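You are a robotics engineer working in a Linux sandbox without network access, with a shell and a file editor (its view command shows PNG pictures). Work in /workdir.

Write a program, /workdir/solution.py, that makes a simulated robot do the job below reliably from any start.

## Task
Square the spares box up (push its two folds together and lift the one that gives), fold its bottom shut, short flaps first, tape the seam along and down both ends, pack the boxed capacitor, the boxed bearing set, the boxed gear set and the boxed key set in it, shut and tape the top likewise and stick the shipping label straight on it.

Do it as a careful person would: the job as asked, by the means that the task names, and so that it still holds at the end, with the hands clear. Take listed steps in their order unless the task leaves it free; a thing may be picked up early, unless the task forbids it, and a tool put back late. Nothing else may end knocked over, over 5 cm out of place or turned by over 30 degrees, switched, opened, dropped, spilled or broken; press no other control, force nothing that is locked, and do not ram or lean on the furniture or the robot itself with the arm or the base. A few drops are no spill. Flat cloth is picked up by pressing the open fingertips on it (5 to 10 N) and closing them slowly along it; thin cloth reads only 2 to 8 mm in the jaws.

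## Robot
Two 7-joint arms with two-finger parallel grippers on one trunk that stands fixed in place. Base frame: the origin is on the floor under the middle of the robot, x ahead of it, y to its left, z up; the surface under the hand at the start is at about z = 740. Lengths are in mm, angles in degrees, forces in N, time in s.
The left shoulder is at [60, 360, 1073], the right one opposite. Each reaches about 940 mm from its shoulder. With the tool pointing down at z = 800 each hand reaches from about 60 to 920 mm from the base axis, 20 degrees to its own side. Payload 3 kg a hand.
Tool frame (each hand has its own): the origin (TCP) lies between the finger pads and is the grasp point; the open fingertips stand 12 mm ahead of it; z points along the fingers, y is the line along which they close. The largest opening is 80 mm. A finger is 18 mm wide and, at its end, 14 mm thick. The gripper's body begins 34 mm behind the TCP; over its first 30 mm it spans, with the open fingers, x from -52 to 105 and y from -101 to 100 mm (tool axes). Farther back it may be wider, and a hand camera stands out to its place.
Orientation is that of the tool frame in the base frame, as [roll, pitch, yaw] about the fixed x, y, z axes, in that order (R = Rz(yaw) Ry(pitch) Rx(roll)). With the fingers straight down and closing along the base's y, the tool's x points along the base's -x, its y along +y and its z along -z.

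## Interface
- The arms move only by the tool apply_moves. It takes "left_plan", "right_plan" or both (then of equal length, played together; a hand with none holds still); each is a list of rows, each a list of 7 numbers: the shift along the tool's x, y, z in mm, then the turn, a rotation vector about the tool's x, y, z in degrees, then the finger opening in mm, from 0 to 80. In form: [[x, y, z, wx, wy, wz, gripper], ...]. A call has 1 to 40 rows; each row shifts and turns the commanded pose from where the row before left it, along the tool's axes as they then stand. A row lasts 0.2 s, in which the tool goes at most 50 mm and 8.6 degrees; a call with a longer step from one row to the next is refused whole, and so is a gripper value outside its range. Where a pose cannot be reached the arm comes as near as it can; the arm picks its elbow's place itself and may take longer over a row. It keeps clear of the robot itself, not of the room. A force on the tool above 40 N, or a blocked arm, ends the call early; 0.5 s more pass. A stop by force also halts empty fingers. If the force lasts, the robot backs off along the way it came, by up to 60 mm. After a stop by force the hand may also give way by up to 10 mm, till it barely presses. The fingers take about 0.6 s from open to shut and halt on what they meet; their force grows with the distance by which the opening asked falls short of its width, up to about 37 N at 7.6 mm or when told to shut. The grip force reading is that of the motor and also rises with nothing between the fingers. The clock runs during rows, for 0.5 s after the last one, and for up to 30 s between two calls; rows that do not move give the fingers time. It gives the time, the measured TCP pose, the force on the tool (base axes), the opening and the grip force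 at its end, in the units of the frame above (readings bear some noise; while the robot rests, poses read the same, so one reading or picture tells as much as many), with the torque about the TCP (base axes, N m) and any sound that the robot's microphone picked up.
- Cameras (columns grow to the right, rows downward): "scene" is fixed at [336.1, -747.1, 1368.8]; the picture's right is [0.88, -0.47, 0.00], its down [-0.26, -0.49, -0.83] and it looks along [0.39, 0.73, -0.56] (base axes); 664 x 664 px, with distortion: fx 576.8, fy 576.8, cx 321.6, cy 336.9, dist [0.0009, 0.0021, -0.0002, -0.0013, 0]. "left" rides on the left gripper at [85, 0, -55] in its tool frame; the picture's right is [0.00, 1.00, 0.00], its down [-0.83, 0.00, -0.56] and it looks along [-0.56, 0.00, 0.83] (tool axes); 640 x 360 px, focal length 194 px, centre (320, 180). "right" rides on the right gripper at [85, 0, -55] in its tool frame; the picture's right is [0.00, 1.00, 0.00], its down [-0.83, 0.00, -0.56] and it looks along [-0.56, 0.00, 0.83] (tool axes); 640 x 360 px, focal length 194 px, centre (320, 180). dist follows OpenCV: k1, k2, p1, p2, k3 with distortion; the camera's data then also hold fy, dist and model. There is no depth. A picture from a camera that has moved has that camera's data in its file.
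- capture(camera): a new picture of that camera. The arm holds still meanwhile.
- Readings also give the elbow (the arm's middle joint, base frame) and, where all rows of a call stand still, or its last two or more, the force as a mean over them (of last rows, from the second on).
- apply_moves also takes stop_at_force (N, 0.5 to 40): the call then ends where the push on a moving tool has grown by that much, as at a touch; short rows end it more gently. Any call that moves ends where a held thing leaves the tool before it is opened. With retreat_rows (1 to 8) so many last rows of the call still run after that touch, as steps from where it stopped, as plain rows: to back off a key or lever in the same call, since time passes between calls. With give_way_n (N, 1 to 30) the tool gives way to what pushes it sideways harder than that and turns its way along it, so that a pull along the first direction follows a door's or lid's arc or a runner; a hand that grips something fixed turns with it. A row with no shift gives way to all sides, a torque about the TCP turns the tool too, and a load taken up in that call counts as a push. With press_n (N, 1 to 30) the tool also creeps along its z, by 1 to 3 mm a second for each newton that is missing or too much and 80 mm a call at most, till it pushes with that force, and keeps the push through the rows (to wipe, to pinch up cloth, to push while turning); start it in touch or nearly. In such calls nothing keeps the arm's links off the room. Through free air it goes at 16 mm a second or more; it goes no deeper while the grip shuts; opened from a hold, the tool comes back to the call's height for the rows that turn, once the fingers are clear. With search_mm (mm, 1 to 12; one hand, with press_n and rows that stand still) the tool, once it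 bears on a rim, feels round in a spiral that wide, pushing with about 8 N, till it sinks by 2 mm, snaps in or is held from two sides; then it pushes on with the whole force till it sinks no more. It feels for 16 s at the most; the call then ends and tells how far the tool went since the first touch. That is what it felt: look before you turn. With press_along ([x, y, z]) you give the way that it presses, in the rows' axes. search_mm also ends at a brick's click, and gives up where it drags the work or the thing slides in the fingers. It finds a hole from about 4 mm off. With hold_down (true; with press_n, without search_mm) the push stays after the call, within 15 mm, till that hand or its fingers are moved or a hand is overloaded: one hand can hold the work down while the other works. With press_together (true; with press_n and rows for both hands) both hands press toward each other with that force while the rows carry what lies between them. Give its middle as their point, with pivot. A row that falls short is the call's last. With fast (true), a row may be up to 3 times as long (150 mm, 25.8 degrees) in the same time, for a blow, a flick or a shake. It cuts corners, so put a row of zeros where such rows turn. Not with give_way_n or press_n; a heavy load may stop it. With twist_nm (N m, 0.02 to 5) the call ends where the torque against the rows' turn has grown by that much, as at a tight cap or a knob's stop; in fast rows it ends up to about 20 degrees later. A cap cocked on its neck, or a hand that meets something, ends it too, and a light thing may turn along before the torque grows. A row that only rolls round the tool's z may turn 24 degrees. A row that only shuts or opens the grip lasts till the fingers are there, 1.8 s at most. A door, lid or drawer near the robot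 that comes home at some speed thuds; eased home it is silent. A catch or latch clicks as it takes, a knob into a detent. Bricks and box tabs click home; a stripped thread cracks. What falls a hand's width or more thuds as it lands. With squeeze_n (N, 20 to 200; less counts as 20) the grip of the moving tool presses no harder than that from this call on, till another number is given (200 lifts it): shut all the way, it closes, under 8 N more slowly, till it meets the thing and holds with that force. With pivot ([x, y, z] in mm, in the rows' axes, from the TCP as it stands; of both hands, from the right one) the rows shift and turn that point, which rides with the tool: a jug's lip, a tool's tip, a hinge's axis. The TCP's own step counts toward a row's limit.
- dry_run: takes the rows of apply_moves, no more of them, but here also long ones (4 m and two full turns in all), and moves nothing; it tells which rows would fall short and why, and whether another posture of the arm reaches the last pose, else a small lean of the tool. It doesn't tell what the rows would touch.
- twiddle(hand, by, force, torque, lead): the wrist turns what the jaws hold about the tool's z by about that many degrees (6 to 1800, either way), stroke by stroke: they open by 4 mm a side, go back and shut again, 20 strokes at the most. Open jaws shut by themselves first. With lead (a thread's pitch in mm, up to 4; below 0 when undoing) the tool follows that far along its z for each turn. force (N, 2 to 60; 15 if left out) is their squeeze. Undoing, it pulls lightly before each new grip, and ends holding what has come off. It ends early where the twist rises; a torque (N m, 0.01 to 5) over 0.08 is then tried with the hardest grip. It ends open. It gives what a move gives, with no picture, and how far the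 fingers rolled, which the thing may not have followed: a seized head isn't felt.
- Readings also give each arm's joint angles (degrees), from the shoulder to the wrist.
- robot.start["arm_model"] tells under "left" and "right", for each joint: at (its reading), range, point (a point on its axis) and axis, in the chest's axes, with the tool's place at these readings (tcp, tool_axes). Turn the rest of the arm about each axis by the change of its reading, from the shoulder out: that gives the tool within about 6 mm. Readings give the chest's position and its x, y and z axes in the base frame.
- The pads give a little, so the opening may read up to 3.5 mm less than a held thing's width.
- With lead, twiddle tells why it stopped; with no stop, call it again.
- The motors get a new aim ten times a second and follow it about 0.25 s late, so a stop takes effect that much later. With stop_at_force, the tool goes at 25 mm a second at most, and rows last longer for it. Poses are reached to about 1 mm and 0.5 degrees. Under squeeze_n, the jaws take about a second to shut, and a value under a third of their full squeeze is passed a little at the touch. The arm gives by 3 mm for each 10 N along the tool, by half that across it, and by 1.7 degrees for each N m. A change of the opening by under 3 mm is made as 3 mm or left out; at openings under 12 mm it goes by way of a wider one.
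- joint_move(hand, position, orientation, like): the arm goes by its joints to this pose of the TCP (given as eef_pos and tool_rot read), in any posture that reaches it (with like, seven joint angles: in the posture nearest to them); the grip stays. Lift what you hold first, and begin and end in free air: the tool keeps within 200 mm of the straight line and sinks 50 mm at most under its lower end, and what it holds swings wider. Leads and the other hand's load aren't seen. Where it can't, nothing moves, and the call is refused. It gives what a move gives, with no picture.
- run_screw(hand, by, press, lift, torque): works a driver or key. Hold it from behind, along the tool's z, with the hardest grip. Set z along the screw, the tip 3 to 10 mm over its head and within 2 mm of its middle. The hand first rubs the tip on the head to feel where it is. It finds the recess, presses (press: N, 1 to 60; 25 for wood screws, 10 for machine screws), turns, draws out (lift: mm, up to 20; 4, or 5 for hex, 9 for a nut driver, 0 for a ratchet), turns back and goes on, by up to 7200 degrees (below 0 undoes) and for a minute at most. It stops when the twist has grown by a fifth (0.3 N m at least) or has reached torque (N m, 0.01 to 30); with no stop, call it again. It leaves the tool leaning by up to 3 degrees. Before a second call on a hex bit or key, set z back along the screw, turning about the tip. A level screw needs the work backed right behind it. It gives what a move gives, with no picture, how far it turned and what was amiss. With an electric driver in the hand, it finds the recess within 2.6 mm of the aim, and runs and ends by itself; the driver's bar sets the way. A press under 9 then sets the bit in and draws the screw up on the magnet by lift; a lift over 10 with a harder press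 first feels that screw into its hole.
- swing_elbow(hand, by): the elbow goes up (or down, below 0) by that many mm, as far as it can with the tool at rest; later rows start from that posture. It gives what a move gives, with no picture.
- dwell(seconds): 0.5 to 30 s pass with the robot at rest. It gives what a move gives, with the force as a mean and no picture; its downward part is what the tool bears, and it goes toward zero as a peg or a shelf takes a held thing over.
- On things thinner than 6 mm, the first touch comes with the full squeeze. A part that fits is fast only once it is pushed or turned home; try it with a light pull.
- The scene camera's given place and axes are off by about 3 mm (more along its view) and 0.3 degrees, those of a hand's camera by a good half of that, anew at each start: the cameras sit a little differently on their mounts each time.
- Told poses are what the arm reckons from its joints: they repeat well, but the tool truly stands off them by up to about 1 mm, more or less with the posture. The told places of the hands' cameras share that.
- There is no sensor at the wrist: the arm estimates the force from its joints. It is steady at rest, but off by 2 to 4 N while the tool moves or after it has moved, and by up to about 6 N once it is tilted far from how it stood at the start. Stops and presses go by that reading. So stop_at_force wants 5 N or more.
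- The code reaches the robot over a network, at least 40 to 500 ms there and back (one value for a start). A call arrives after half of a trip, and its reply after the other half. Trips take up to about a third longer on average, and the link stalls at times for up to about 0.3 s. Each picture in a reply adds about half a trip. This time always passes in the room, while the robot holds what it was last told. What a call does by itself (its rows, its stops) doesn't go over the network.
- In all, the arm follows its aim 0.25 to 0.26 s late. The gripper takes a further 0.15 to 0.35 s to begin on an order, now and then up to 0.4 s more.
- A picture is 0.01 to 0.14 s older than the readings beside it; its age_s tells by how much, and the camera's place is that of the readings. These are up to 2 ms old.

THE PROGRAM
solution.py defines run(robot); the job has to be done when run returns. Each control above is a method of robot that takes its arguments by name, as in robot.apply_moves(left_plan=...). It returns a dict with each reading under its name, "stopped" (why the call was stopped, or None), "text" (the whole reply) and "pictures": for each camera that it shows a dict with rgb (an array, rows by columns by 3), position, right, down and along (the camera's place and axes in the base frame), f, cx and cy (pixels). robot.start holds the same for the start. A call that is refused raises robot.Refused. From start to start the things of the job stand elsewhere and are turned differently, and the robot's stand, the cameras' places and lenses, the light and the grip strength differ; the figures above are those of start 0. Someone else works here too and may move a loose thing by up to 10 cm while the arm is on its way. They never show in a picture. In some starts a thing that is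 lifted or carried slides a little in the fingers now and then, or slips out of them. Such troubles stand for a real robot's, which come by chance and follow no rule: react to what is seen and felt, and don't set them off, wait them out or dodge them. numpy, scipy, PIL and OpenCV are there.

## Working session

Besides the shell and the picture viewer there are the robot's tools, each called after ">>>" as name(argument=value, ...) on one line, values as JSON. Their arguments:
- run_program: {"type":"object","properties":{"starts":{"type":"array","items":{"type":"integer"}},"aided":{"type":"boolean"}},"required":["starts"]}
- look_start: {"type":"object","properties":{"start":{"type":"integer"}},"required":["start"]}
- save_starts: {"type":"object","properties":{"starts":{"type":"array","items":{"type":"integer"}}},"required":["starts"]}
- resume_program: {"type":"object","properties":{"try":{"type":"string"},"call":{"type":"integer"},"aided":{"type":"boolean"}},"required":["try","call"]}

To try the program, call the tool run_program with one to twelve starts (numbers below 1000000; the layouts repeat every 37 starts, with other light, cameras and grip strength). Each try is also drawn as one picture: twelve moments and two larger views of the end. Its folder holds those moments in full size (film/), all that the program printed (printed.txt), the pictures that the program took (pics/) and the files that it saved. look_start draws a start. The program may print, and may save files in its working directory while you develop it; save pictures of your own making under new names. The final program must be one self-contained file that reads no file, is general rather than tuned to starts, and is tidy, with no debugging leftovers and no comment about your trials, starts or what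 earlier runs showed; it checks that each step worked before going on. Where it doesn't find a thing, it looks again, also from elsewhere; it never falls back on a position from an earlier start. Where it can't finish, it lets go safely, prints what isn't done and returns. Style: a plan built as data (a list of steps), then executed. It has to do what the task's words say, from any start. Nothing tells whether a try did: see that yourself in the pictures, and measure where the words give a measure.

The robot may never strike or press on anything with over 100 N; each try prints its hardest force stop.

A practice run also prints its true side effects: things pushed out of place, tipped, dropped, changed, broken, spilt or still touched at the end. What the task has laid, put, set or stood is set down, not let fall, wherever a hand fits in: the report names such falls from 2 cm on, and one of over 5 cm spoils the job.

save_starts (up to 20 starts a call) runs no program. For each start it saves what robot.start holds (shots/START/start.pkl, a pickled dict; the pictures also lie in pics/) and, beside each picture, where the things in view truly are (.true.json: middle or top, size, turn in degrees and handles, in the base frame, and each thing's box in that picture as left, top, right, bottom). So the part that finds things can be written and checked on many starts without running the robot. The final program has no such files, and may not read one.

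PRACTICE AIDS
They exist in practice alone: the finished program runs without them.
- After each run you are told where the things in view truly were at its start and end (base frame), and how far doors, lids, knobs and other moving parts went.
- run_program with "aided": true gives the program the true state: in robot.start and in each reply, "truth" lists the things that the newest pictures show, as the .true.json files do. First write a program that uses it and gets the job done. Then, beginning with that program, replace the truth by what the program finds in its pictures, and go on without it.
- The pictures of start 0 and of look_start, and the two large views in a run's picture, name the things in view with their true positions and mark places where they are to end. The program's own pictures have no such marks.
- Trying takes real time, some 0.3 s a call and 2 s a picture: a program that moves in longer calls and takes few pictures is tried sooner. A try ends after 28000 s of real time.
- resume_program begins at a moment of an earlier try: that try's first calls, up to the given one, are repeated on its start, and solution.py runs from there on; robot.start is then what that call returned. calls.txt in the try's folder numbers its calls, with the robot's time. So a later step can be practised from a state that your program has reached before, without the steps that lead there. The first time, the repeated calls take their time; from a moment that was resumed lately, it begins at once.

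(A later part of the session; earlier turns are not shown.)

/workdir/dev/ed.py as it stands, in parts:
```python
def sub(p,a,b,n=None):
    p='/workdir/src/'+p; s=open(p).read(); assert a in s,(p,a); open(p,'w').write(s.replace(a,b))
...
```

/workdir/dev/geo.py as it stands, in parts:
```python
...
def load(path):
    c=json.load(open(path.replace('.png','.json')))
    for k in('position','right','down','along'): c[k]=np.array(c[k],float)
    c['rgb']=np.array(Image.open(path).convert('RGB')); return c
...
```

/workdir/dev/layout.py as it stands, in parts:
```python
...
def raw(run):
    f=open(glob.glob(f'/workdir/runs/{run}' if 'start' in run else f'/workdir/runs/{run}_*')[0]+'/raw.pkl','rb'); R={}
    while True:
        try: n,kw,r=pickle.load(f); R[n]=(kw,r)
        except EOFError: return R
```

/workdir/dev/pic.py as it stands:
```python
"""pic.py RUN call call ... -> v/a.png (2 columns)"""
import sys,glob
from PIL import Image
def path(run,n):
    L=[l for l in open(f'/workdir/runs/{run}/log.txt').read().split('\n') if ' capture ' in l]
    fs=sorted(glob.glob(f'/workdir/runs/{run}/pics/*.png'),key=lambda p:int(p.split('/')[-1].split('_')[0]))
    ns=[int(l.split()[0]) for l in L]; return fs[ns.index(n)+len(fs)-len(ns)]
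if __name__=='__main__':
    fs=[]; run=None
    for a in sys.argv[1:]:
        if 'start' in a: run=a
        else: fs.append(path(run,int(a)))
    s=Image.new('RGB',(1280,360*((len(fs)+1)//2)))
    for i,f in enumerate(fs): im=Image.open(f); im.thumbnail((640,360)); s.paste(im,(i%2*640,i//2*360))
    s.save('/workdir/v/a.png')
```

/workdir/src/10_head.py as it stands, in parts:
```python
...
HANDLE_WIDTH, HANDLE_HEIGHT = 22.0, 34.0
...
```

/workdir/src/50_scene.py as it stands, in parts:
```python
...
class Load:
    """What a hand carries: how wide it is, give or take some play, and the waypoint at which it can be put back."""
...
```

```bash
cd /workdir && cat src/50_scene.py src/90_plan.py; sed -n 205,250p runs/077_start56/log.txt | cut -c1-260
```

```text
# ---------------------------------------------------------------------------- the workbench

@dataclass(frozen=True)
class Thing:
    """Something on the table: how it looks, and where and with which hands to search for it."""
    name: str
    shape: list
    looks: object
    hands: tuple
    region: Frame
    reach: tuple
    swing: float
    footprint: tuple
    least: float


FLAT = Thing("flat box", FLAT_BOX, View.card, HANDS, Frame(630, -80, 0), (200, 300), 90, (370, 255), 0.5)
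TRAY = Thing("picking board", BOARD, View.card, ("left",), Frame(670, 290, 0), (220, 220), 90, BOARD_SIZE[:2], 0.4)
GUN = Thing("tape gun", GUN_RED, View.red, ("right",), Frame(630, -450, 0), (200, 200), 60, (307, 130), 0.45)
FEEDER = Thing("label", LABEL, View.label, HANDS, Frame(840, -290, 0), (170, 210), 50, (150, 125, 15), 0.6)


@dataclass(frozen=True)
class Carton:
    """How a boxed part lies: its length, width and height so, and the height of what it lies on."""
    size: tuple
    foot: float

    @property
    def shape(self):
        return cuboid(*self.size[:2], self.foot, self.foot + self.size[2])


@dataclass(frozen=True)
class Load:
    """What a hand carries: how wide it is, give or take some play, and the waypoint at which it can be put back."""
    width: float
    home: tuple = None
    play: float = 5.0


class Bench:
    """What is known about the table and the things on it."""

    def __init__(self, robot):
        self.arms = Arms(robot)
        self.edge = None
        self.places = {}
        self.box, self.stance, self.form = None, LYING, Form(0)
        self.station, self.views = None, []
        self.gun_home, self.gun_leeway, self.weakness = None, 32.0, 0.0
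        self.loads, self.neighbours, self.handled, self.stowed = {}, [], set(), set()

    @property
    def mid(self):
        return self.stance.mid(self.form)

    def holds(self, hand):
        return hand in self.loads and abs(self.arms.width(hand) + 1 - self.loads[hand].width) < self.loads[hand].play

    def clearance(self, hand, waypoint, joints):
        """How far a hand at a waypoint and its forearm stay from the standing box and from the feeder."""
        forearm = np.linspace(*self.arms.models[hand].forward(joints)[3][3:5], 5)
        middles = np.vstack([waypoint[0] + HAND[:, :3] @ waypoint[1].T, forearm])
        gaps = []
        for frame, shape in ((self.box, self.stance.shape(self.form)), (self.places[FEEDER.name], FEEDER_BODY)):
            balls, corners = frame.local(middles), np.vstack(shape)
            beyond = np.maximum(np.maximum(balls - corners.max(axis=0), corners.min(axis=0) - balls), 0)
            gaps.append(np.linalg.norm(beyond, axis=1) - np.r_[HAND[:, 3], np.full(5, FOREARM)])
        return np.min(gaps)

    def easiest(self, hand, options):
        """Of some (waypoint, cost), the waypoint that suits the arm and keeps clear best, and its clearance."""
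        rated = []
        for waypoint, cost in options:
            joints, effort = self.arms.models[hand].posture([waypoint], [waypoint], np.inf)
            clearance = self.clearance(hand, waypoint, joints)
            rated.append((waypoint, clearance, -effort - 10 * max(0, effort - 4) - cost - max(0, 15 - clearance)))
        return best(rated)[:2]

    def take(self, hand, name, way, load, squeeze):
        """Lead the open hand through some waypoints and shut it on a thing."""
        if self.arms.go(hand, *way, step=5, stop_at_force=9):
            raise Trouble(f"the hand met the {name} instead of taking it")
        self.arms.grip([hand], 0, squeeze_n=squeeze)
        self.loads[hand] = load
        if not self.holds(hand):
            raise Trouble(f"the hand missed the {name}")

    def release(self, hand, gap):
        self.arms.grip([hand], min(80, self.loads[hand].width + gap), squeeze_n=200)
        del self.loads[hand]

    def put_back(self, hand):
        """Set what a hand carries down where it belongs, and draw the hand clear."""
        arms, home = self.arms, self.loads[hand].home
        arms.go(hand, shifted(home, 150 * Z), spin=6, step=35)
        arms.go(hand, shifted(home, 25 * Z), step=20)
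        arms.go(hand, shifted(home, -4 * Z), step=3, stop_at_force=8)
        self.release(hand, 30)
        arms.go(hand, backed(home, 70), step=20)

    def carry_back(self, hand):
        home = self.loads[hand].home
        self.arms.travel({hand: reachable(hand, raised(home, 400))}, ahead=lambda _: [home])
        self.put_back(hand)

    def views_from(self, x, y, height):
        """Pictures from both hands, with their cameras toward the robot."""
        goals = {hand: (np.array([x, y + SIDE[hand] * 240, TABLE + height]), tool(-Z, -X), 80) for hand in HANDS}
        return dict(zip(HANDS, self.arms.peer(goals)))

    def views_of(self, frame, height, hands=HANDS):
        """Pictures of a place from its left and from its right."""
        self.views = self.arms.peer({hand: (frame.at(up=height) + SIDE[hand] * 125 * Y - 25 * X, tool(-Z, SIDE[hand] * Y), 80)
                                     for hand in hands})
        return self.views

    def search(self, things):
        """Find things from high up, from one place after the other until all are seen."""
        for x, y in LOOKOUTS:
            views = self.views_from(x, y, 410)
            self.edge = self.edge or np.mean([table_edge(view) for view in views.values()])
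            for thing in list(things):
                evidence = [(views[hand], thing.looks(views[hand])) for hand in thing.hands]
                frame, quality = fit(evidence, thing.shape, thing.region, thing.reach, thing.swing, 12)
                if quality > thing.least:
                    self.places[thing.name] = frame
                    things = [other for other in things if other is not thing]
            if not things:
                return
        raise Trouble("not found: " + ", ".join(thing.name for thing in things))

    def see(self, thing, hand, path):
        """Look closely at a thing. For a place of it, path gives the waypoint to look from and those that follow."""
        for _ in range(4):
            guess = self.places[thing.name]
            first, *rest = path(guess)
            evidence = [(view, thing.looks(view)) for view in self.arms.peer({hand: first}, ahead=lambda _: rest)]
            frame, quality = fit(evidence, thing.shape, guess, (120, 120), 45, 8)
            if quality < thing.least:
                self.search([thing])
                continue
            self.places[thing.name] = frame = refine(evidence, lambda: thing.shape, frame, spacing=5)[0]
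            if frame.distance(guess) < 20 and abs(frame.yaw - guess.yaw) < 12:
                return frame
        raise Trouble(f"the {thing.name} is not to be seen")

    def find_part(self, view, part, least):
        """The carton and its place that fit a view best, or None. It may lie on any face, on or off the board."""
        evidence, (length, width, height) = [(view, view.carton(part.colour))], part.size
        board, found = self.places[TRAY.name], [(None, least)]
        for blob in blobs(view, view.tinted(part.colour), 35, 50)[:5]:
            if (span("left", blob, -Z) > 860 or self.box.holds(blob, 2 * HALF_LONG + 40, 2 * HALF_WIDE + 20)
                    or self.places[GUN.name].holds(blob, *GUN.footprint)):
                continue
            foot = BOARD_SIZE[2] * board.holds(blob, BOARD_SIZE[0] + 20, BOARD_SIZE[1] + 20)
            for size, yaw in product((part.size, (length, height, width), (width, height, length)), (0, 90)):
                carton = Carton(size, foot)
                place, sharpness = fit(evidence, carton.shape, Frame(*blob[:2], yaw), (40, 40), 45, 7)
                place, _, quality = refine(evidence, lambda: carton.shape, place, spacing=4)
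                found.append(((carton, place), sharpness * quality * (1 if size == part.size else 0.85)))
        return best(found)[0]

    def see_part(self, part, stance):
        """Search for a boxed part, then look at it and its neighbours from the waypoint that stance gives for it.

        One that is nowhere on the table may have slipped into the box.
        """
        board, others = self.places[TRAY.name], [other for other in PARTS if other not in self.stowed | {part}]
        self.stowed.discard(part)
        for x, y, height in ((board.x - 60, board.y, 190), (board.x - 90, board.y, 340), (470, 230, 380), (520, -20, 380)):
            goal, guess = (np.array([x, y, TABLE + height]), tool(-Z, -X), 80), None
            for _ in range(4):
                view, = self.arms.peer({"left": goal})
                found = self.find_part(view, part, 0.36 if guess else 0.15)
                if not found:
                    break
                self.neighbours = [neighbour for neighbour in (self.find_part(view, other, 0.25) for other in others)
                                   if neighbour and neighbour[1].distance(found[1]) > 25]
                if guess and found[1].distance(guess) < 25:
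                    return found
                goal, guess = stance(*found), found[1]
        self.stowed.add(part)
        raise Trouble(f"the {part.name} is not to be seen")

    def room(self, points):
        """How far some points stay from the neighbours of the part that was seen last, as seen from above."""
        return min((np.linalg.norm(np.maximum(2 * np.abs(place.local(point)[:2]) - carton.size[:2], 0)) / 2
                    for point in points for carton, place in self.neighbours), default=np.inf)

    def see_flat_box(self):
        """Look at the flat box; u comes to point from the fold that lies on the table to the other."""
        for _ in range(3):
            guess = self.places[FLAT.name]
            views = self.views_of(guess, CLEAR)
            evidence = [(view, view.card()) for view in views]
            box, quality = fit(evidence, FLAT_BOX, guess, (130, 130), 90, 14)
            if quality < FLAT.least:
                self.search([FLAT])
                continue
            box = refine(evidence, lambda: FLAT_BOX, box)[0]
            self.places[FLAT.name] = self.box = box.moved(by=180 * (slot_side(views, box) < 0)).facing(-90, 360)
            if box.distance(guess) < 50:
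                return self.box
        raise Trouble("the flat box is not to be seen")

    def see_box(self, hands=HANDS, stance=None, **angles):
        """Look at the opened box.

        The keywords give the angles to try for what has changed in its form, and a new stance that it may be in.
        """
        forms = [replace(Form() if stance else self.form, **dict(zip(angles, values))) for values in product(*angles.values())]
        states = [(stance or self.stance, form) for form in forms] + [(self.stance, self.form)] * bool(stance)
        for _ in range(3):
            guess = self.box
            evidence = [(view, view.card()) for view in self.views_of(guess, 370, hands)]
            for search in ((24, 9, 6), (130, 90, 14)):
                *state, quality = best(match(evidence, *state, guess, *search) for state in states)
                if quality > 0.55:
                    break
            else:
                break
            self.box, self.stance, self.form = state
            if self.box.distance(guess) < 50:
                return self.form
        raise Trouble("the box is not where, or not as, it should be")

    def watch_box(self, hand):
        """See with one hand whether the box is still where it was, and park that hand."""
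        box, form = self.box, self.form
        self.see_box([hand])
        self.form = form
        if self.box.distance(box) < 9 and abs(self.box.yaw - box.yaw) < 4:
            self.box = box
        self.arms.park(hand)

    def roomiest(self, x, yaws, oblongs, work, keep_free=(), turns=(0,)):
        """A place for the box, if possible at x and the first of some yaws, with room and within easy reach.

        oblongs (length, width) about the box have to be free, also while it passes through some turns.
        work lists (hand, place of the TCP, direction of the fingers) about it.
        """
        things = np.vstack([self.places[thing.name].place(border(*thing.footprint)) for thing in (TRAY, GUN, FEEDER)])
        obstacles = np.vstack([things, *keep_free])
        halves = np.array(oblongs)[:, None] / 2

        def merit(frame):
            rooms = np.min([(np.abs(frame.moved(by=angle).local(obstacles)[:, :2]) - halves).max(axis=2).min(axis=0)
                            for angle in turns], axis=0)
            room, collision = rooms.min(), -min(rooms[:len(things)].min(), 0)
            overhang = self.edge - frame.place(rectangle(2 * HALF_LONG, 2 * HALF_WIDE, 0))[:, 0].min()
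            strain = 0.0
            for hand, place, fingers in work:
                position, fingers = frame.place(place), unit(frame.place(fingers) - frame.at())
                length, from_trunk = span(hand, position, fingers), np.linalg.norm((position - 207 * fingers)[:2])
                strain += max(length - FAR, NEAR - length, 0) + max(190 - from_trunk, 0) + 0.01 * length
            return (0.4 * min(room, 45) + 3 * min(room - 8, 0) - 3 * collision - strain
                    - 0.5 * max(overhang + 12, 0) - 0.1 * abs(frame.x - x) - 0.3 * abs(frame.yaw - yaws[0]))

        xs = max(self.edge + 65, 500) + np.arange(0, 170, 15)
        return max((Frame(*values) for values in product(xs, range(-270, 170, 15), yaws)), key=merit)

    def flat_spot(self, box):
        """Where the flat box can be pushed open and stood up, turned toward that as far as it can be at one go."""
        yaw = box.yaw + np.clip(-90 - box.yaw, -80, 80)
        work = [("left", (-47, -170, 150), (0, 4, -1)), ("left", (-92, 77, 250), -Z)] if yaw == -90 else [("left", Z, -Z)]
        return self.roomiest(590, [yaw], [(380, 255), (440, 100)], work, turns=steps(box.yaw - yaw, 0, 15))

    def spot(self, lengthwise):
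        """Where the standing box has room for the work on it, lengthwise or crosswise to the robot."""
        if not lengthwise:
            return self.roomiest(560, [-90], [(300, 200), (420, 60)], [("left", (-92, 77, 250), -Z), ("right", (92, -77, 250), -Z)])
        mid, weak, yaws = self.mid, self.weakness, [0, -5, -10, -15]
        work = [("right", (207, 0, mid + 195), Y), ("right", (-262 - 24 * weak, 0, mid + 190 - 50 * weak), Y),
                ("left", (20, 57, mid + 60), (0, -2, -3)), ("left", (0, 48, mid + 150), -Z)]
        if self.stance == BOTTOM_UP:
            return self.roomiest(600, yaws, [(290, 170), (150, 400)], work)
        peeling = self.places[FEEDER.name].place(border(180, 145, -140, 42))
        return self.roomiest(600, yaws, [(250, 190), (420, 60)], work + [("left", (48, -22, 120), (0, -2, -3))], [peeling])

    def spot_aside(self, point):
        """Where the folded box lets the right arm reach out to a point."""
        x, y, _ = SHOULDER["right"] - point
        lane = Frame(*point[:2], np.degrees(np.arctan2(y, x)))
        work = [("left", (-110, 75, 150), (0, -1, -3)), ("right", (110, -75, 150), (0, 1, -3))]
        return self.roomiest(520, [0, -10, 10], [(227, 170)], work, [lane.place(border(440, width, 90)) for width in (80, 240)])

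    def packing_spot(self, stray):
        gripping = [self.places[TRAY.name].place(border(BOARD_SIZE[0] + 100, BOARD_SIZE[1] + 100))]
        if stray:
            gripping += [stray.place(disc((0, 0), radius, 0)) for radius in (60, 170)]
        return self.roomiest(560, [PACKING_YAW], [(227, 170)], [("left", (17, -16, 55), (-1, 0, -4))], gripping)


def survey(bench):
    bench.search([FLAT, TRAY, GUN, FEEDER])


def is_surveyed(bench):
    return all(thing.name in bench.places for thing in (FLAT, TRAY, GUN, FEEDER))


# ---------------------------------------------------------------------------- the job

@dataclass(frozen=True)
class Step:
    """Something to do, and the look that tells whether it has been done."""
    name: str
    action: object
    check: object
    arguments: tuple = ()
    tries: int = 3


def shutting(end):
    return [
        Step(f"fold the short {end} flaps", fold_short_flaps, are_short_flaps_in),
        Step("turn the box lengthwise", turn_box, is_turned, (True,)),
        Step(f"fold the first long {end} flap", fold_right_flap, is_right_flap_in),
        Step(f"fold the second long {end} flap", fold_left_flap, is_left_flap_in),
        Step(f"tape the {end}", tape_seam, is_taped, tries=5),
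        Step("put the tape gun back", return_gun, is_gun_back, tries=5),
    ]


PLAN = [
    Step("find the things", survey, is_surveyed),
    Step("push the box open", open_box, is_open),
    Step("stand it bottom up", stand_box, is_standing),
    Step("square it", square_box, is_square),
    *shutting("bottom"),
    Step("turn it over", turn_over, is_upright),
    Step("open it wide", open_wide, is_wide_open),
    *[Step(f"pack the {part.name}", pack, is_packed, (part,), 5) for part in PARTS],
    Step("turn the box crosswise", turn_box, is_turned, (False,)),
    *shutting("top"),
    Step("peel the label off", take_label, is_label_taken),
    Step("stick the label on", stick_label, is_labelled),
]


def get_clear(bench):
    """Draw the hands back after trouble. What they carry is put back; the label stays in the hand."""
    arms = bench.arms
    bench.loads = {hand: load for hand, load in bench.loads.items() if bench.holds(hand)}
    empty = [hand for hand in HANDS if hand not in bench.loads and arms.is_low(hand)]
    for hand in empty:
        arms.grip([hand], max(44, arms.width(hand)), squeeze_n=200)
    for hand in HANDS:
        with suppress(Refusal):
            if hand in empty:
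                arms.go(hand, backed(arms.aim[hand], 30), step=15)
            arms.rise([hand])
    for hand, load in list(bench.loads.items()):
        if load.home:
            bench.carry_back(hand)


def outcome(bench, step, deed):
    """What a deed of a step returns. After trouble the hands are cleared, and it is None."""
    try:
        return bool(deed(bench, *step.arguments))
    except (Trouble, ValueError) as trouble:
        print(f"{step.name}: {trouble}")
    for _ in range(3):
        with suppress(Trouble):
            return get_clear(bench)


def attempt(bench, step):
    """Do a step until its check is passed. A check that meets with trouble is made again."""
    for _ in range(step.tries):
        outcome(bench, step, step.action)
        verdicts = (outcome(bench, step, step.check) for _ in range(3))
        if next((verdict for verdict in verdicts if verdict is not None), False):
            return True
    return False


def run(robot):
    bench = Bench(robot)
    for index, step in enumerate(PLAN):
        if not attempt(bench, step):
            print("Not done:", "; ".join(left.name for left in PLAN[index:]))
            return
    print("The box is packed, taped and labelled.")
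      fit [863.3 -46.  224.5] q0.14
      fit [849.8 -32.5 289.4] q0.16
      fit [1027.1   55.5   36.6] q0.20
      fit [1021.3   49.    86.3] q0.14
      fit [835.3 -98.5 156.7] q0.16
      fit [ 940.8 -125.2  302.3] q0.12
      fit [1023.6   50.3  -19.7] q0.15
      fit [951.3  14.  117.1] q0.19
      fit [824.8 -61.7 182. ] q0.16
      fit [872.6 -44.7 306. ] q0.18
      fit [988.6 -25.   -4.2] q0.21
      fit [1023.1   47.3   84.3] q0.12
      fit [872.1 -46.  207.1] q0.28
      fit [ 893.6 -125.2  309.1] q0.19
      fit [1018.3  -11.    19.7] q0.26
      fit [1012.6   50.8   90.6] q0.12
      fit [845.8 -40.7 133.3] q0.26
      fit [865.6 -41.2 239.1] q0.17
      fit [972.8 -26.7  10.6] q0.07
      fit [1021.3   50.8   97.4] q0.17
      fit [845.8 -46.  145.6] q0.45
      fit [ 884.8 -134.   285.6] q0.12
      fit refined [851.2 -44.9 143.1] [-100.3   47.3    0. ] q0.58
      fit [851.2 -44.9 143.1] q0.47
      fit refined [ 896.6 -112.1  313.3] [80.6 -5.8 13.4] q0.52
      fit [ 896.6 -112.1  313.3] q0.33
      fit refined [855.9 -40.  204.1] [-105.4   -7.8   -0. ] q0.35
      fit [855.9 -40.  204.1] q0.20
      fit refined [869.8 -45.1 305.1] [ 2.  35.4  6.1] q0.38
      fit [869.8 -45.1 305.1] q0.25
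      fit refined [1010.5   -8.3   27.5] [-82.8  23.    1.4] q0.26
      fit [1010.5   -8.3   27.5] q0.20
      fit refined [843.  -41.  134.9] [-98.8  11.1  -0. ] q0.44
      fit [843.  -41.  134.9] q0.31
160 t364.0 apply_moves cross:765<travel:787<park:801 | l [ 469.5  339.7 1099.9] F[-0.9 -0.4  0.2] w80.0 | r [ 783.4 -201.5 1090.2] F[ 0.7 -0.1 -0.3] w80.0
161 t367.6 apply_moves cross:765<travel:787<right_gun:1550 | l [ 470.3  339.8 1099.5] F[-0.7  0.   0. ] w80.0 | r [835.  -62.1 932. ] F[ 0.2 -1.5  0.8] w65.9
162 t371.1 apply_moves take:892<right_gun:1551<return_gun:1566 | l [ 470.   339.7 1099.9] F[-0.7  0.1  0.2] w80.0 | r [885.8 -77.3 886.1] F[-0.2 -0.8  2.6] w65.9
163 t372.7 apply_moves grip:738<take:894<right_gun:1551 | l [ 470.1  339.7 1099.8] F[-0.5 -0.1  0.2] w80.0 | r [885.7 -77.  886.1] F[ 0.3 -0.7  2.2] w38.4
164 t374.3 apply_moves grip:738<get_clear:1994<outcome:2013 | l [ 470.1  339.7 1099.8] F[-0.7  0.   0. ] w80.0 | r [885.7 -77.  886.1] F[ 0.  -0.9  1.9] w44.2
165 t375.3 apply_moves get_clear:1998<outcome:2013<attempt:2019 | l [ 470.3  339.6 1099.8] F[-0.5  0.   0.8] w80.0 | r [863.3 -70.8 905.8] F[ 3.2 -1.1  0.7] w44.2
166 t376.7 apply_moves rise:749<get_clear:1999<outcome:2013 | l [ 470.3  339.7 1099.7] F[-0.7  1.   0.1] w80.0 | r [ 864.   -70.1 1059.8] F[ 0.9 -2.5  0.8] w44.2
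167 t379.8 apply_moves cross:765<travel:787<peer:806 | l [ 489.3  260.7 1110.2] F[-0.1  0.4 -0.6] w80.0 | r [ 488.8   10.2 1109.6] F[ 0.  -1.4  1.8] w80.0
168 t379.8 capture look:686<peer:807<views_of:924 left
169 t379.8 capture look:686<peer:807<views_of:924 right
      fit [514.3 135.4   0.4] q0.88
      fit refined [514.5 135.4   1.1] [90.3 90.  53.7 55. ] q0.84
```

```bash
cd /workdir && PYTHONPATH=dev python3 -c "
from ed import sub
sub('75_tape.py','Load((HANDLE_WIDTH + HANDLE_HEIGHT) / 2, lay, 11)','Load((HANDLE_WIDTH + HANDLE_HEIGHT) / 2, lay, 15)')
" && cat /tmp/e.py && dev/build.sh dev 10 5 075_start56 8 /tmp/e.py
```

```text
def _sync(bench,n):
    a=bench.arms; a.reply=_ROBOT._r.start; a.aim={h:(*a.pose(h),a.width(h)) for h in HANDS}; _ROBOT.n=n
    if not getattr(bench,'station',None): bench.station=bench.spot(True)
_ffg=find_fallen_gun
def find_fallen_gun(bench):
    place,tumble=_ffg(bench); t=_T.get('red tape gun',{})
    print(f"  @{_ROBOT.n} est",np.round(astuple(place)),np.round(astuple(tumble)),place.place(tumble.place((-93,-18,29))),'true',t.get('handles'),t.get('yaw'),t.get('tilt'))
    return place,tumble
_first=[1]
def _exp(bench):
    if _first:
        _first.clear(); _sync(bench,_CALL); bench.gun_home=bench.places[GUN.name]
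    _ACT(bench)
_CALL=117; _ACT=tape_seam; PLAN[8]=Step('exp',_exp,is_taped,tries=5)
_s0=_sync
def _sync(bench,n): _s0(bench,n); bench.form=Form(90,90,55,55)
resume 075_start56 call 93
```

>>> resume_program(try="075_start56", call=117, aided=true)

```text
start 56: the program ran to its end; ended at 529 s after 119 calls; force stops 4, the hardest at 108 N; side effects: none; picture: runs/078_start56/film.png
truly, at the start (base frame, mm): spares box middle [604.0, -53.0, 742.0], turned -108.0 degrees; boxed capacitor middle [739.0, 405.0, 767.0], turned 145.0 degrees; spares box inside top [562.0, -39.0, 818.0], turned -108.0 degrees; boxed bearing set middle [656.0, 464.0, 766.0], turned 150.0 degrees; boxed gear set middle [681.0, 318.0, 769.0], turned 140.0 degrees; boxed key set middle [593.0, 368.0, 765.0], turned 156.0 degrees; shipping label middle [837.0, -269.0, 815.0], turned -90.0 degrees; picking board middle [668.0, 386.0, 746.0], turned 148.0 degrees; spares box back wall middle [558.0, -196.0, 751.0], turned to 178.0 degrees (shut 90.0, open 0.0); spares box back top flap middle [643.0, -223.0, 751.0], turned to 0.0 degrees (shut 90.0, open 0.0); spares box right wall middle [548.0, -229.0, 744.0], turned to 2.0 degrees (shut 90.0, open 0.0); spares box right top flap middle [629.0, -255.0, 744.0], turned to -0.0 degrees (shut 90.0, open 0.0); spares box front top flap middle [689.0, -80.0, 742.0], turned to 0.0 degrees (shut 90.0, open 0.0); spares box back bottom flap middle [474.0, -169.0, 751.0], turned to 0.0 degrees (shut 90.0, open 0.0); spares box left wall middle [615.0, -19.0, 748.0], turned to 2.0 degrees (shut 90.0, open 0.0); spares box left top flap middle [696.0, -45.0, 748.0], turned to 0.0 degrees (shut 90.0, open 0.0)
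truly, at the end (base frame, mm): spares box middle [517.0, 54.0, 866.0], turned 1.0 degrees; boxed capacitor middle [739.0, 405.0, 767.0], turned 145.0 degrees; spares box inside top [515.0, 131.0, 911.0], turned 1.0 degrees; boxed bearing set middle [656.0, 464.0, 766.0], turned 150.0 degrees; boxed gear set middle [681.0, 318.0, 769.0], turned 140.0 degrees; boxed key set middle [593.0, 368.0, 765.0], turned 156.0 degrees; shipping label middle [837.0, -269.0, 815.0], turned -90.0 degrees; spares box left bottom flap middle [441.0, 130.0, 915.0], turned to 87.3 degrees (shut 90.0, open 0.0); spares box left wall middle [403.0, 129.0, 866.0], turned to 89.7 degrees (shut 90.0, open 0.0); spares box back bottom flap middle [514.0, 178.0, 941.0], turned to 51.7 degrees (shut 90.0, open 0.0); spares box front bottom flap middle [516.0, 85.0, 940.0], turned to 52.4 degrees (shut 90.0, open 0.0); spares box back wall middle [514.0, 208.0, 866.0], turned to 90.3 degrees (shut 90.0, open 0.0); spares box right bottom flap middle [589.0, 133.0, 915.0], turned to 87.2 degrees (shut 90.0, open 0.0); spares box left top flap middle [403.0, 129.0, 782.0], turned to 0.0 degrees (shut 90.0, open 0.0); spares box right wall middle [627.0, 134.0, 866.0], turned to 89.7 degrees (shut 90.0, open 0.0); spares box front top flap middle [517.0, 55.0, 778.0], turned to 0.1 degrees (shut 90.0, open 0.0)
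truly, parts that move: spares box back wall turns from 90 (shut) to 0 (open) degrees: 178 at the start, 90.2 to 178 on the way, 90.3 at the end; spares box back top flap turns from 90 (shut) to 0 (open) degrees: 0 at the start, 0 to 0.9 on the way, 0.9 at the end; spares box right wall turns from 90 (shut) to 0 (open) degrees: 2 at the start, 2 to 89.8 on the way, 89.7 at the end; spares box right top flap turns from 90 (shut) to 0 (open) degrees: -0 at the start, -1 to -0 on the way, -1 at the end; spares box front top flap turns from 90 (shut) to 0 (open) degrees: 0 at the start, 0 to 1.3 on the way, 0.1 at the end; spares box back bottom flap turns from 90 (shut) to 0 (open) degrees: 0 at the start, 0 to 52.4 on the way, 51.7 at the end; spares box left wall turns from 90 (shut) to 0 (open) degrees: 2 at the start, 2 to 89.8 on the way, 89.7 at the end; spares box left top flap turns from 90 (shut) to 0 (open) degrees: 0 at the start, 0 to 0 on the way, 0 at the end
  @127 est [912. -19. 144.] [-98.  24.   0.] [997.3 -83.9 873.2] true [[999.0, -87.0, 873.0]] 144.0 90
  @144 est [913. -20. 144.] [-97.  24.   0.] [998.2 -84.1 872.8] true [[999.0, -87.0, 873.0]] 144.0 90
  @160 est [849. -46. 143.] [-101.   48.   -0.] [900.2 -89.9 909.7] true [[903.0, -92.0, 908.0]] 145.0 90
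exp: the right hand stopped (stopped in row 7 (right hand): the held thing left the tool; the commanded pose is now the measured one)
  @180 est [ 943. -129.   97.] [-97. -18.   0.] [ 957.7 -259.4  781.6] true [[960.0, -260.0, 772.0]] 98.0 90
exp: the right arm stopped (stopped (right hand): the force on the tool passed its limit at 105 N (the readings are from after the stop); the commanded pose is now the measured one)
  @195 est [ 943. -129.   96.] [-96. -17.   0.] [ 956.2 -259.7  784.8] true [[960.0, -260.0, 772.0]] 98.0 90
exp: the right arm stopped (stopped (right hand): the force on the tool passed its limit at 108 N (the readings are from after the stop); the commanded pose is now the measured one)
  @211 est [ 943. -130.   98.] [-97. -20.  -0.] [ 959.8 -259.6  776.9] true [[960.0, -260.0, 772.0]] 98.0 90
exp: the right arm stopped (stopped (right hand): the force on the tool passed its limit at 40 N (the readings are from after the stop); the commanded pose is now the measured one)
  @228 est [ 943. -129.   97.] [-96. -17.  -0.] [ 957.  -259.5  783. ] true [[960.0, -260.0, 772.0]] 98.0 90
exp: the right arm stopped (stopped (right hand): the force on the tool passed its limit at 92 N (the readings are from after the stop); the commanded pose is now the measured one)
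FAILED 8@93 exp t529 e[-1.9 3.  0.5] [91 90 54 58]/89.7 [87 87 52 52]
```

```bash
cd /workdir && grep -v "^      fit" runs/078_start56/log.txt | sed -n 42,100p | cut -c1-250
```

```text
157 t353.6 apply_moves cross:765<travel:787<peer:806 | l [ 745.1   77.3 1089.8] F[-1.2  0.3  0. ] w80.0 | r [ 783.6 -202.6 1090. ] F[0.8 0.3 0.5] w80.0
158 t353.6 capture look:686<peer:807<views_of:924 left
159 t353.6 capture look:686<peer:807<views_of:924 right
160 t365.4 apply_moves cross:765<travel:787<park:801 | l [ 469.2  340.1 1099.7] F[ 0.4 -1.1  0.1] w80.0 | r [ 783.4 -202.3 1090.2] F[-0.1 -1.3  0.9] w80.0
161 t369.0 apply_moves cross:765<travel:787<right_gun:1550 | l [ 469.8  340.9 1099.3] F[-1.   0.  -0.2] w80.0 | r [831.3 -63.1 932.8] F[ 0.8 -2.2  1.6] w65.9
162 t372.6 apply_moves take:892<right_gun:1551<return_gun:1566 | l [ 469.7  340.9 1099.3] F[-1.   0.  -0.4] w80.0 | r [883.2 -78.1 887.3] F[-0.2 -0.3  1.7] w65.9
163 t374.4 apply_moves grip:738<take:894<right_gun:1551 | l [ 469.8  340.9 1099.3] F[-1.  -0.1 -0.6] w80.0 | r [883.4 -78.5 886.5] F[-0.9  0.2  1.8] w38.1
164 t376.3 apply_moves right_gun:1552<return_gun:1566<tape_seam:1692 | l [ 469.6  340.9 1099.4] F[-1.  -0.1 -0.6] w80.0 | r [883.5 -78.6 989.7] F[-1.  -1.5  0.8] w0.0 STOP stopped in row 7 (right hand): the held thing left the tool; the commanded pos
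      >> stopped in row 7 (right hand): the held thing left the tool; the commanded pose is now the measured one
165 t378.1 apply_moves grip:738<get_clear:1994<outcome:2013 | l [ 469.7  340.9 1099.3] F[-0.7  0.3 -0.4] w80.0 | r [883.6 -78.4 989.8] F[-0.1 -1.5  1.1] w43.8
166 t379.1 apply_moves get_clear:1998<outcome:2013<attempt:2019 | l [ 469.9  340.9 1099.2] F[-0.5 -0.3 -1.1] w80.0 | r [ 862.1  -72.4 1009.3] F[ 1.4 -1.2 -0.6] w43.8
167 t380.3 apply_moves rise:749<get_clear:1999<outcome:2013 | l [ 469.7  340.8 1099.3] F[-0.9  0.2 -1.5] w80.0 | r [ 861.6  -72.7 1060.2] F[ 1.2 -1.5  1.4] w43.8
168 t383.3 apply_moves cross:765<travel:787<peer:806 | l [ 489.5  259.8 1109.5] F[-1.4  1.5 -1. ] w80.0 | r [ 489.8    9.1 1110. ] F[ 0.6 -0.3  0.7] w80.0
169 t383.3 capture look:686<peer:807<views_of:924 left
170 t383.3 capture look:686<peer:807<views_of:924 right
171 t387.6 apply_moves cross:765<travel:787<park:801 | l [ 489.6  259.6 1109.6] F[-1.5  0.7 -0.5] w80.0 | r [ 468.7 -440.3 1099.9] F[0.8 1.9 0.4] w80.0
172 t391.0 apply_moves cross:765<travel:787<peer:806 | l [ 366.6  144.3 1033.9] F[-1.2  0.7  0.5] w80.0 | r [ 468.6 -439.8 1100. ] F[0.8 1.4 0.1] w80.0
173 t391.0 capture look:686<peer:807<is_taped:1715 left
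174 t394.6 apply_moves cross:765<travel:787<peer:806 | l [ 470.5  190.3 1149.8] F[-1.6 -0.7 -0.3] w80.0 | r [ 470.9 -289.7 1150.3] F[-0.2 -1.2  0.6] w80.0
175 t394.6 capture look:686<peer:807<views_from:920 left
176 t394.6 capture look:686<peer:807<views_from:920 right
177 t398.4 apply_moves cross:765<travel:787<peer:806 | l [ 738.6   63.8 1089.2] F[ 0.1  0.8 -0.5] w80.0 | r [ 794.7 -268.9 1089.6] F[-0.2 -1.5  0.5] w80.0
178 t398.4 capture look:686<peer:807<views_of:924 left
179 t398.4 capture look:686<peer:807<views_of:924 right
180 t409.2 apply_moves cross:765<travel:787<park:801 | l [ 470.1  340.  1100.9] F[-0.8  0.2  0.5] w80.0 | r [ 794.8 -269.1 1090.3] F[-0.2 -0.5  2.3] w80.0
181 t411.3 joint_move swing:754<travel:786<drag_gun:1522 | l [ 469.9  340.2 1100.9] F[ 0.   0.8 -0.6] w80.0 | r [ 857.3 -258.6 1066.5] F[-0.9 -0.3  0.5] w80.0 STOP stopped (right hand): the force on the tool passed its limit at 105 N (the readings ar
      >> stopped (right hand): the force on the tool passed its limit at 105 N (the readings are from after the stop); the commanded pose is now the measured one
182 t414.7 apply_moves cross:765<travel:787<peer:806 | l [ 488.9  258.9 1109.7] F[-0.1  1.  -1.5] w80.0 | r [ 487.8    5.9 1113.1] F[0.4 0.3 0.9] w80.0
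183 t414.7 capture look:686<peer:807<views_of:924 left
184 t414.7 capture look:686<peer:807<views_of:924 right
185 t419.0 apply_moves cross:765<travel:787<park:801 | l [ 488.7  258.7 1110. ] F[ 0.1 -0.9 -1.3] w80.0 | r [ 471.8 -440.7 1098.1] F[-0.1  0.8  1.6] w80.0
186 t422.4 joint_move swing:754<travel:786<peer:806 | l [ 367.   215.  1060.1] F[ 0.2  0.3 -0.6] w80.0 | r [ 471.4 -440.1 1097.9] F[-1.  -0.8  0.6] w80.0
187 t423.8 apply_moves cross:765<travel:787<peer:806 | l [ 366.   144.9 1033.9] F[-0.5  0.4  0.3] w80.0 | r [ 471.4 -440.3 1098.1] F[ 0.  -0.9  1.3] w80.0
188 t423.8 capture look:686<peer:807<is_taped:1715 left
189 t427.4 apply_moves cross:765<travel:787<peer:806 | l [ 470.1  190.2 1149.7] F[ 0.1 -0.1  0.8] w80.0 | r [ 469.7 -289.4 1150.5] F[-0.2 -1.6  0.2] w80.0
190 t427.4 capture look:686<peer:807<views_from:920 left
191 t427.4 capture look:686<peer:807<views_from:920 right
192 t431.4 apply_moves cross:765<travel:787<peer:806 | l [ 739.3   63.5 1090.1] F[-0.4  0.1  0.7] w80.0 | r [ 793.9 -267.3 1088.4] F[-0.8  0.9  1.4] w80.0
193 t431.4 capture look:686<peer:807<views_of:924 left
194 t431.4 capture look:686<peer:807<views_of:924 right
195 t443.1 apply_moves cross:765<travel:787<park:801 | l [ 470.2  339.4 1099.1] F[ 0.2 -0.3 -1. ] w80.0 | r [ 794.3 -267.5 1088. ] F[ 0.  -0.9  1.1] w80.0
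196 t445.2 joint_move swing:754<travel:786<drag_gun:1522 | l [ 470.   339.5 1099.3] F[ 0.3 -0.7 -1.4] w80.0 | r [ 856.3 -252.9 1065.5] F[-4.   0.3  1.4] w80.0 STOP stopped (right hand): the force on the tool passed its limit at 108 N (the readings ar
      >> stopped (right hand): the force on the tool passed its limit at 108 N (the readings are from after the stop); the commanded pose is now the measured one
197 t448.4 apply_moves cross:765<travel:787<peer:806 | l [ 488.3  259.6 1110.4] F[-0.6  0.9  0. ] w80.0 | r [ 487.3    6.  1112.6] F[ 0.2 -0.5  0.9] w80.0
198 t448.4 capture look:686<peer:807<views_of:924 left
199 t448.4 capture look:686<peer:807<views_of:924 right
200 t452.7 apply_moves cross:765<travel:787<park:801 | l [ 488.6  259.5 1110.2] F[-0.4 -0.7 -1.5] w80.0 | r [ 473.2 -440.8 1096.8] F[-1.3  1.3  1.8] w80.0
201 t456.3 apply_moves cross:765<travel:787<peer:806 | l [ 366.2  144.2 1033.8] F[0.4 0.2 0.2] w80.0 | r [ 473.  -440.3 1097. ] F[-0.1 -0.5  1.3] w80.0
202 t456.3 capture look:686<peer:807<is_taped:1715 left
203 t457.4 apply_moves rise:749<travel:785<peer:806 | l [ 366.8  144.2 1060.2] F[-0.4 -0.1 -1.1] w80.0 | r [ 473.1 -440.3 1097. ] F[0.2 0.2 0.4] w80.0
204 t459.9 joint_move swing:754<travel:786<peer:806 | l [ 470.3  259.2 1150.2] F[-0.5  0.4 -0.6] w80.0 | r [ 473.1 -440.3 1096.9] F[0.1 0.7 0.3] w80.0
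205 t463.3 apply_moves cross:765<travel:787<peer:806 | l [ 469.9  189.4 1150.2] F[-0.8  0.8 -1. ] w80.0 | r [ 469.1 -290.  1150.7] F[-0.2 -0.8 -0.2] w80.0
206 t463.3 capture look:686<peer:807<views_from:920 left
207 t463.3 capture look:686<peer:807<views_from:920 right
208 t467.3 apply_moves cross:765<travel:787<peer:806 | l [ 739.    63.6 1089.4] F[ 0.3 -0.3  0.8] w80.0 | r [ 795.3 -266.6 1088.6] F[-1.   0.   1.3] w80.0
209 t467.3 capture look:686<peer:807<views_of:924 left
210 t467.3 capture look:686<peer:807<views_of:924 right
211 t478.9 apply_moves cross:765<travel:787<park:801 | l [ 470.4  339.8 1100.5] F[0.4 0.2 0.4] w80.0 | r [ 794.9 -267.1 1088.7] F[ 0.1 -0.5 -0.3] w80.0
212 t480.9 joint_move swing:754<travel:786<drag_gun:1522 | l [ 470.3  339.9 1100.6] F[-1.1  0.  -0.1] w80.0 | r [ 856.2 -250.5 1067.6] F[-2.4 -0.4  1.1] w80.0 STOP stopped (right hand): the force on the tool passed its limit at 40 N (the readings are
```

View /workdir/runs/078_start56/film.png

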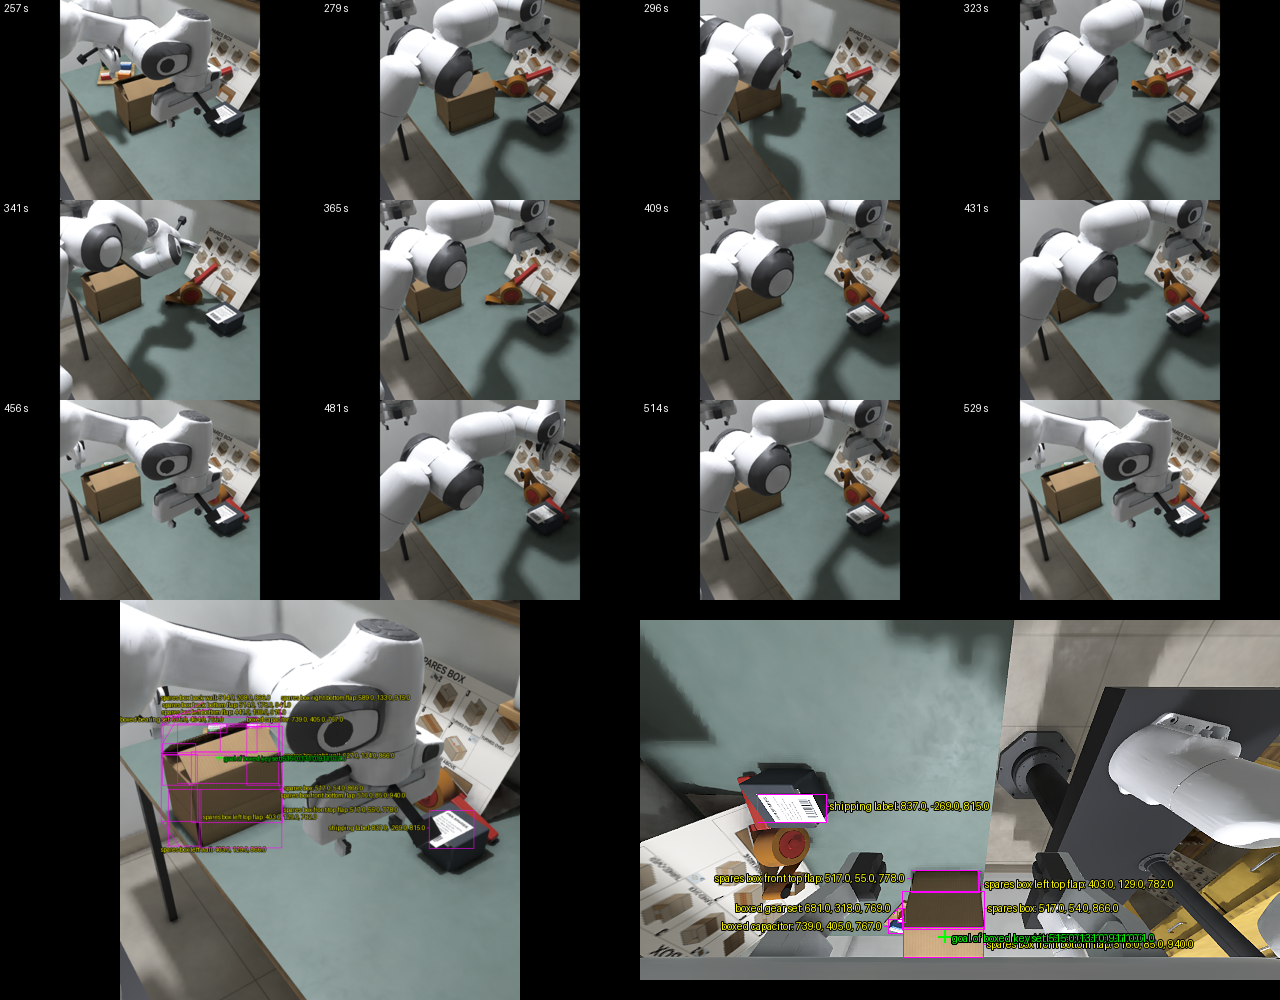

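```bash
cd /workdir && cat dev/layout.py | head -30; cat dev/vw.py; python3 - <<'E'
import pickle,numpy as np
r=pickle.load(open('runs/078_start56/raw.pkl','rb'))
print(type(r), len(r))
x=r[-1] if isinstance(r,list) else list(r.items())[-1]
print(str(x)[:1500])
E
```

```text
import sys; sys.path.insert(0,'/workdir/dev'); from vis import *
exec(''.join(open(f).read() for f in sorted(glob.glob('/workdir/src/[4-8]*.py'))))
def start(s): return pickle.load(open(f'/workdir/shots/{s}/start.pkl','rb'))
def fr(t,by=0): return Frame(*t['centre'][:2],t['yaw']+by)
def views(s):
    S=start(s); return {h:View(S['pictures'][h],hand_grey(S['pictures'][h]),80) for h in HANDS}
class _R: pass
def bench_of(s):
    L=pickle.load(open('/workdir/dev/layouts.pkl','rb'))[s]; r=_R(); r.start=start(s); b=Bench(r); b.edge=L['edge']
    b.places={k:Frame(*v) for k,v in L.items() if k!='edge'}; return b
def raw(run):
    f=open(glob.glob(f'/workdir/runs/{run}' if 'start' in run else f'/workdir/runs/{run}_*')[0]+'/raw.pkl','rb'); R={}
    while True:
        try: n,kw,r=pickle.load(f); R[n]=(kw,r)
        except EOFError: return R
"""view(run, call) -> View, using the sources"""
import sys,glob,json,pickle; sys.path.insert(0,'/workdir/dev')
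import numpy as np
from PIL import Image
from layout import raw,start,truth
from pic import path
exec(''.join(open(f).read() for f in sorted(glob.glob('/workdir/src/*.py'))))
def picture(f):
    j=json.load(open(f[:-4]+'.json')); j['rgb']=np.array(Image.open(f).convert('RGB')); return j
_R={}
def view(run,n):
    f=path(run,n); hand='left' if 'left' in f.split('/')[-1] else 'right'
    if run not in _R: _R[run]=raw(run),pickle.load(open(sorted(glob.glob(f'/workdir/runs/{run}/state_*.pkl'))[0],'rb'))['start']
    R,S=_R[run]; w=R[max(k for k in R if k<=n)][1][hand+'_width']
    return View(picture(f),hand_grey(S['pictures'][hand]),w)
def state(run,i):
    st=pickle.load(open(f'/workdir/runs/{run}/state_{i}.pkl','rb'))
    def back(v): return Load(*v[1:]) if isinstance(v,tuple) and v[:1]==('Load',) else globals()[v[0]](*v[1:]) if isinstance(v,tuple) and v[:1] in(('Frame',),('Form',),('Stance',)) else {k:back(x) for k,x in v.items()} if isinstance(v,dict) else v
    class R: start=st['start']
    b=Bench(R); b.__dict__.update(back(st['bench'])); b.arms.aim=st['aim']; b.arms.reply=st['reply']; return b
<class 'tuple'> 3Traceback (most recent call last):
  File "<stdin>", line 4, in <module>
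AttributeError: 'tuple' object has no attribute 'items'
```

```bash
cd /workdir && ls runs/078_start56/film; grep -n "joint_move" runs/078_start56/calls.txt | tail -8 | cut -c1-400
```

```text
00_257s.png
01_279s.png
02_296s.png
03_323s.png
04_341s.png
05_365s.png
06_409s.png
07_431s.png
08_456s.png
09_481s.png
10_514s.png
11_529s.png
186:186 422.4 s joint_move
196:196 445.2 s joint_move
204:204 459.9 s joint_move
212:212 480.9 s joint_move
213:213 483.5 s joint_move
221:221 497.4 s joint_move
229:229 516.5 s joint_move
234:234 527.5 s joint_move
```

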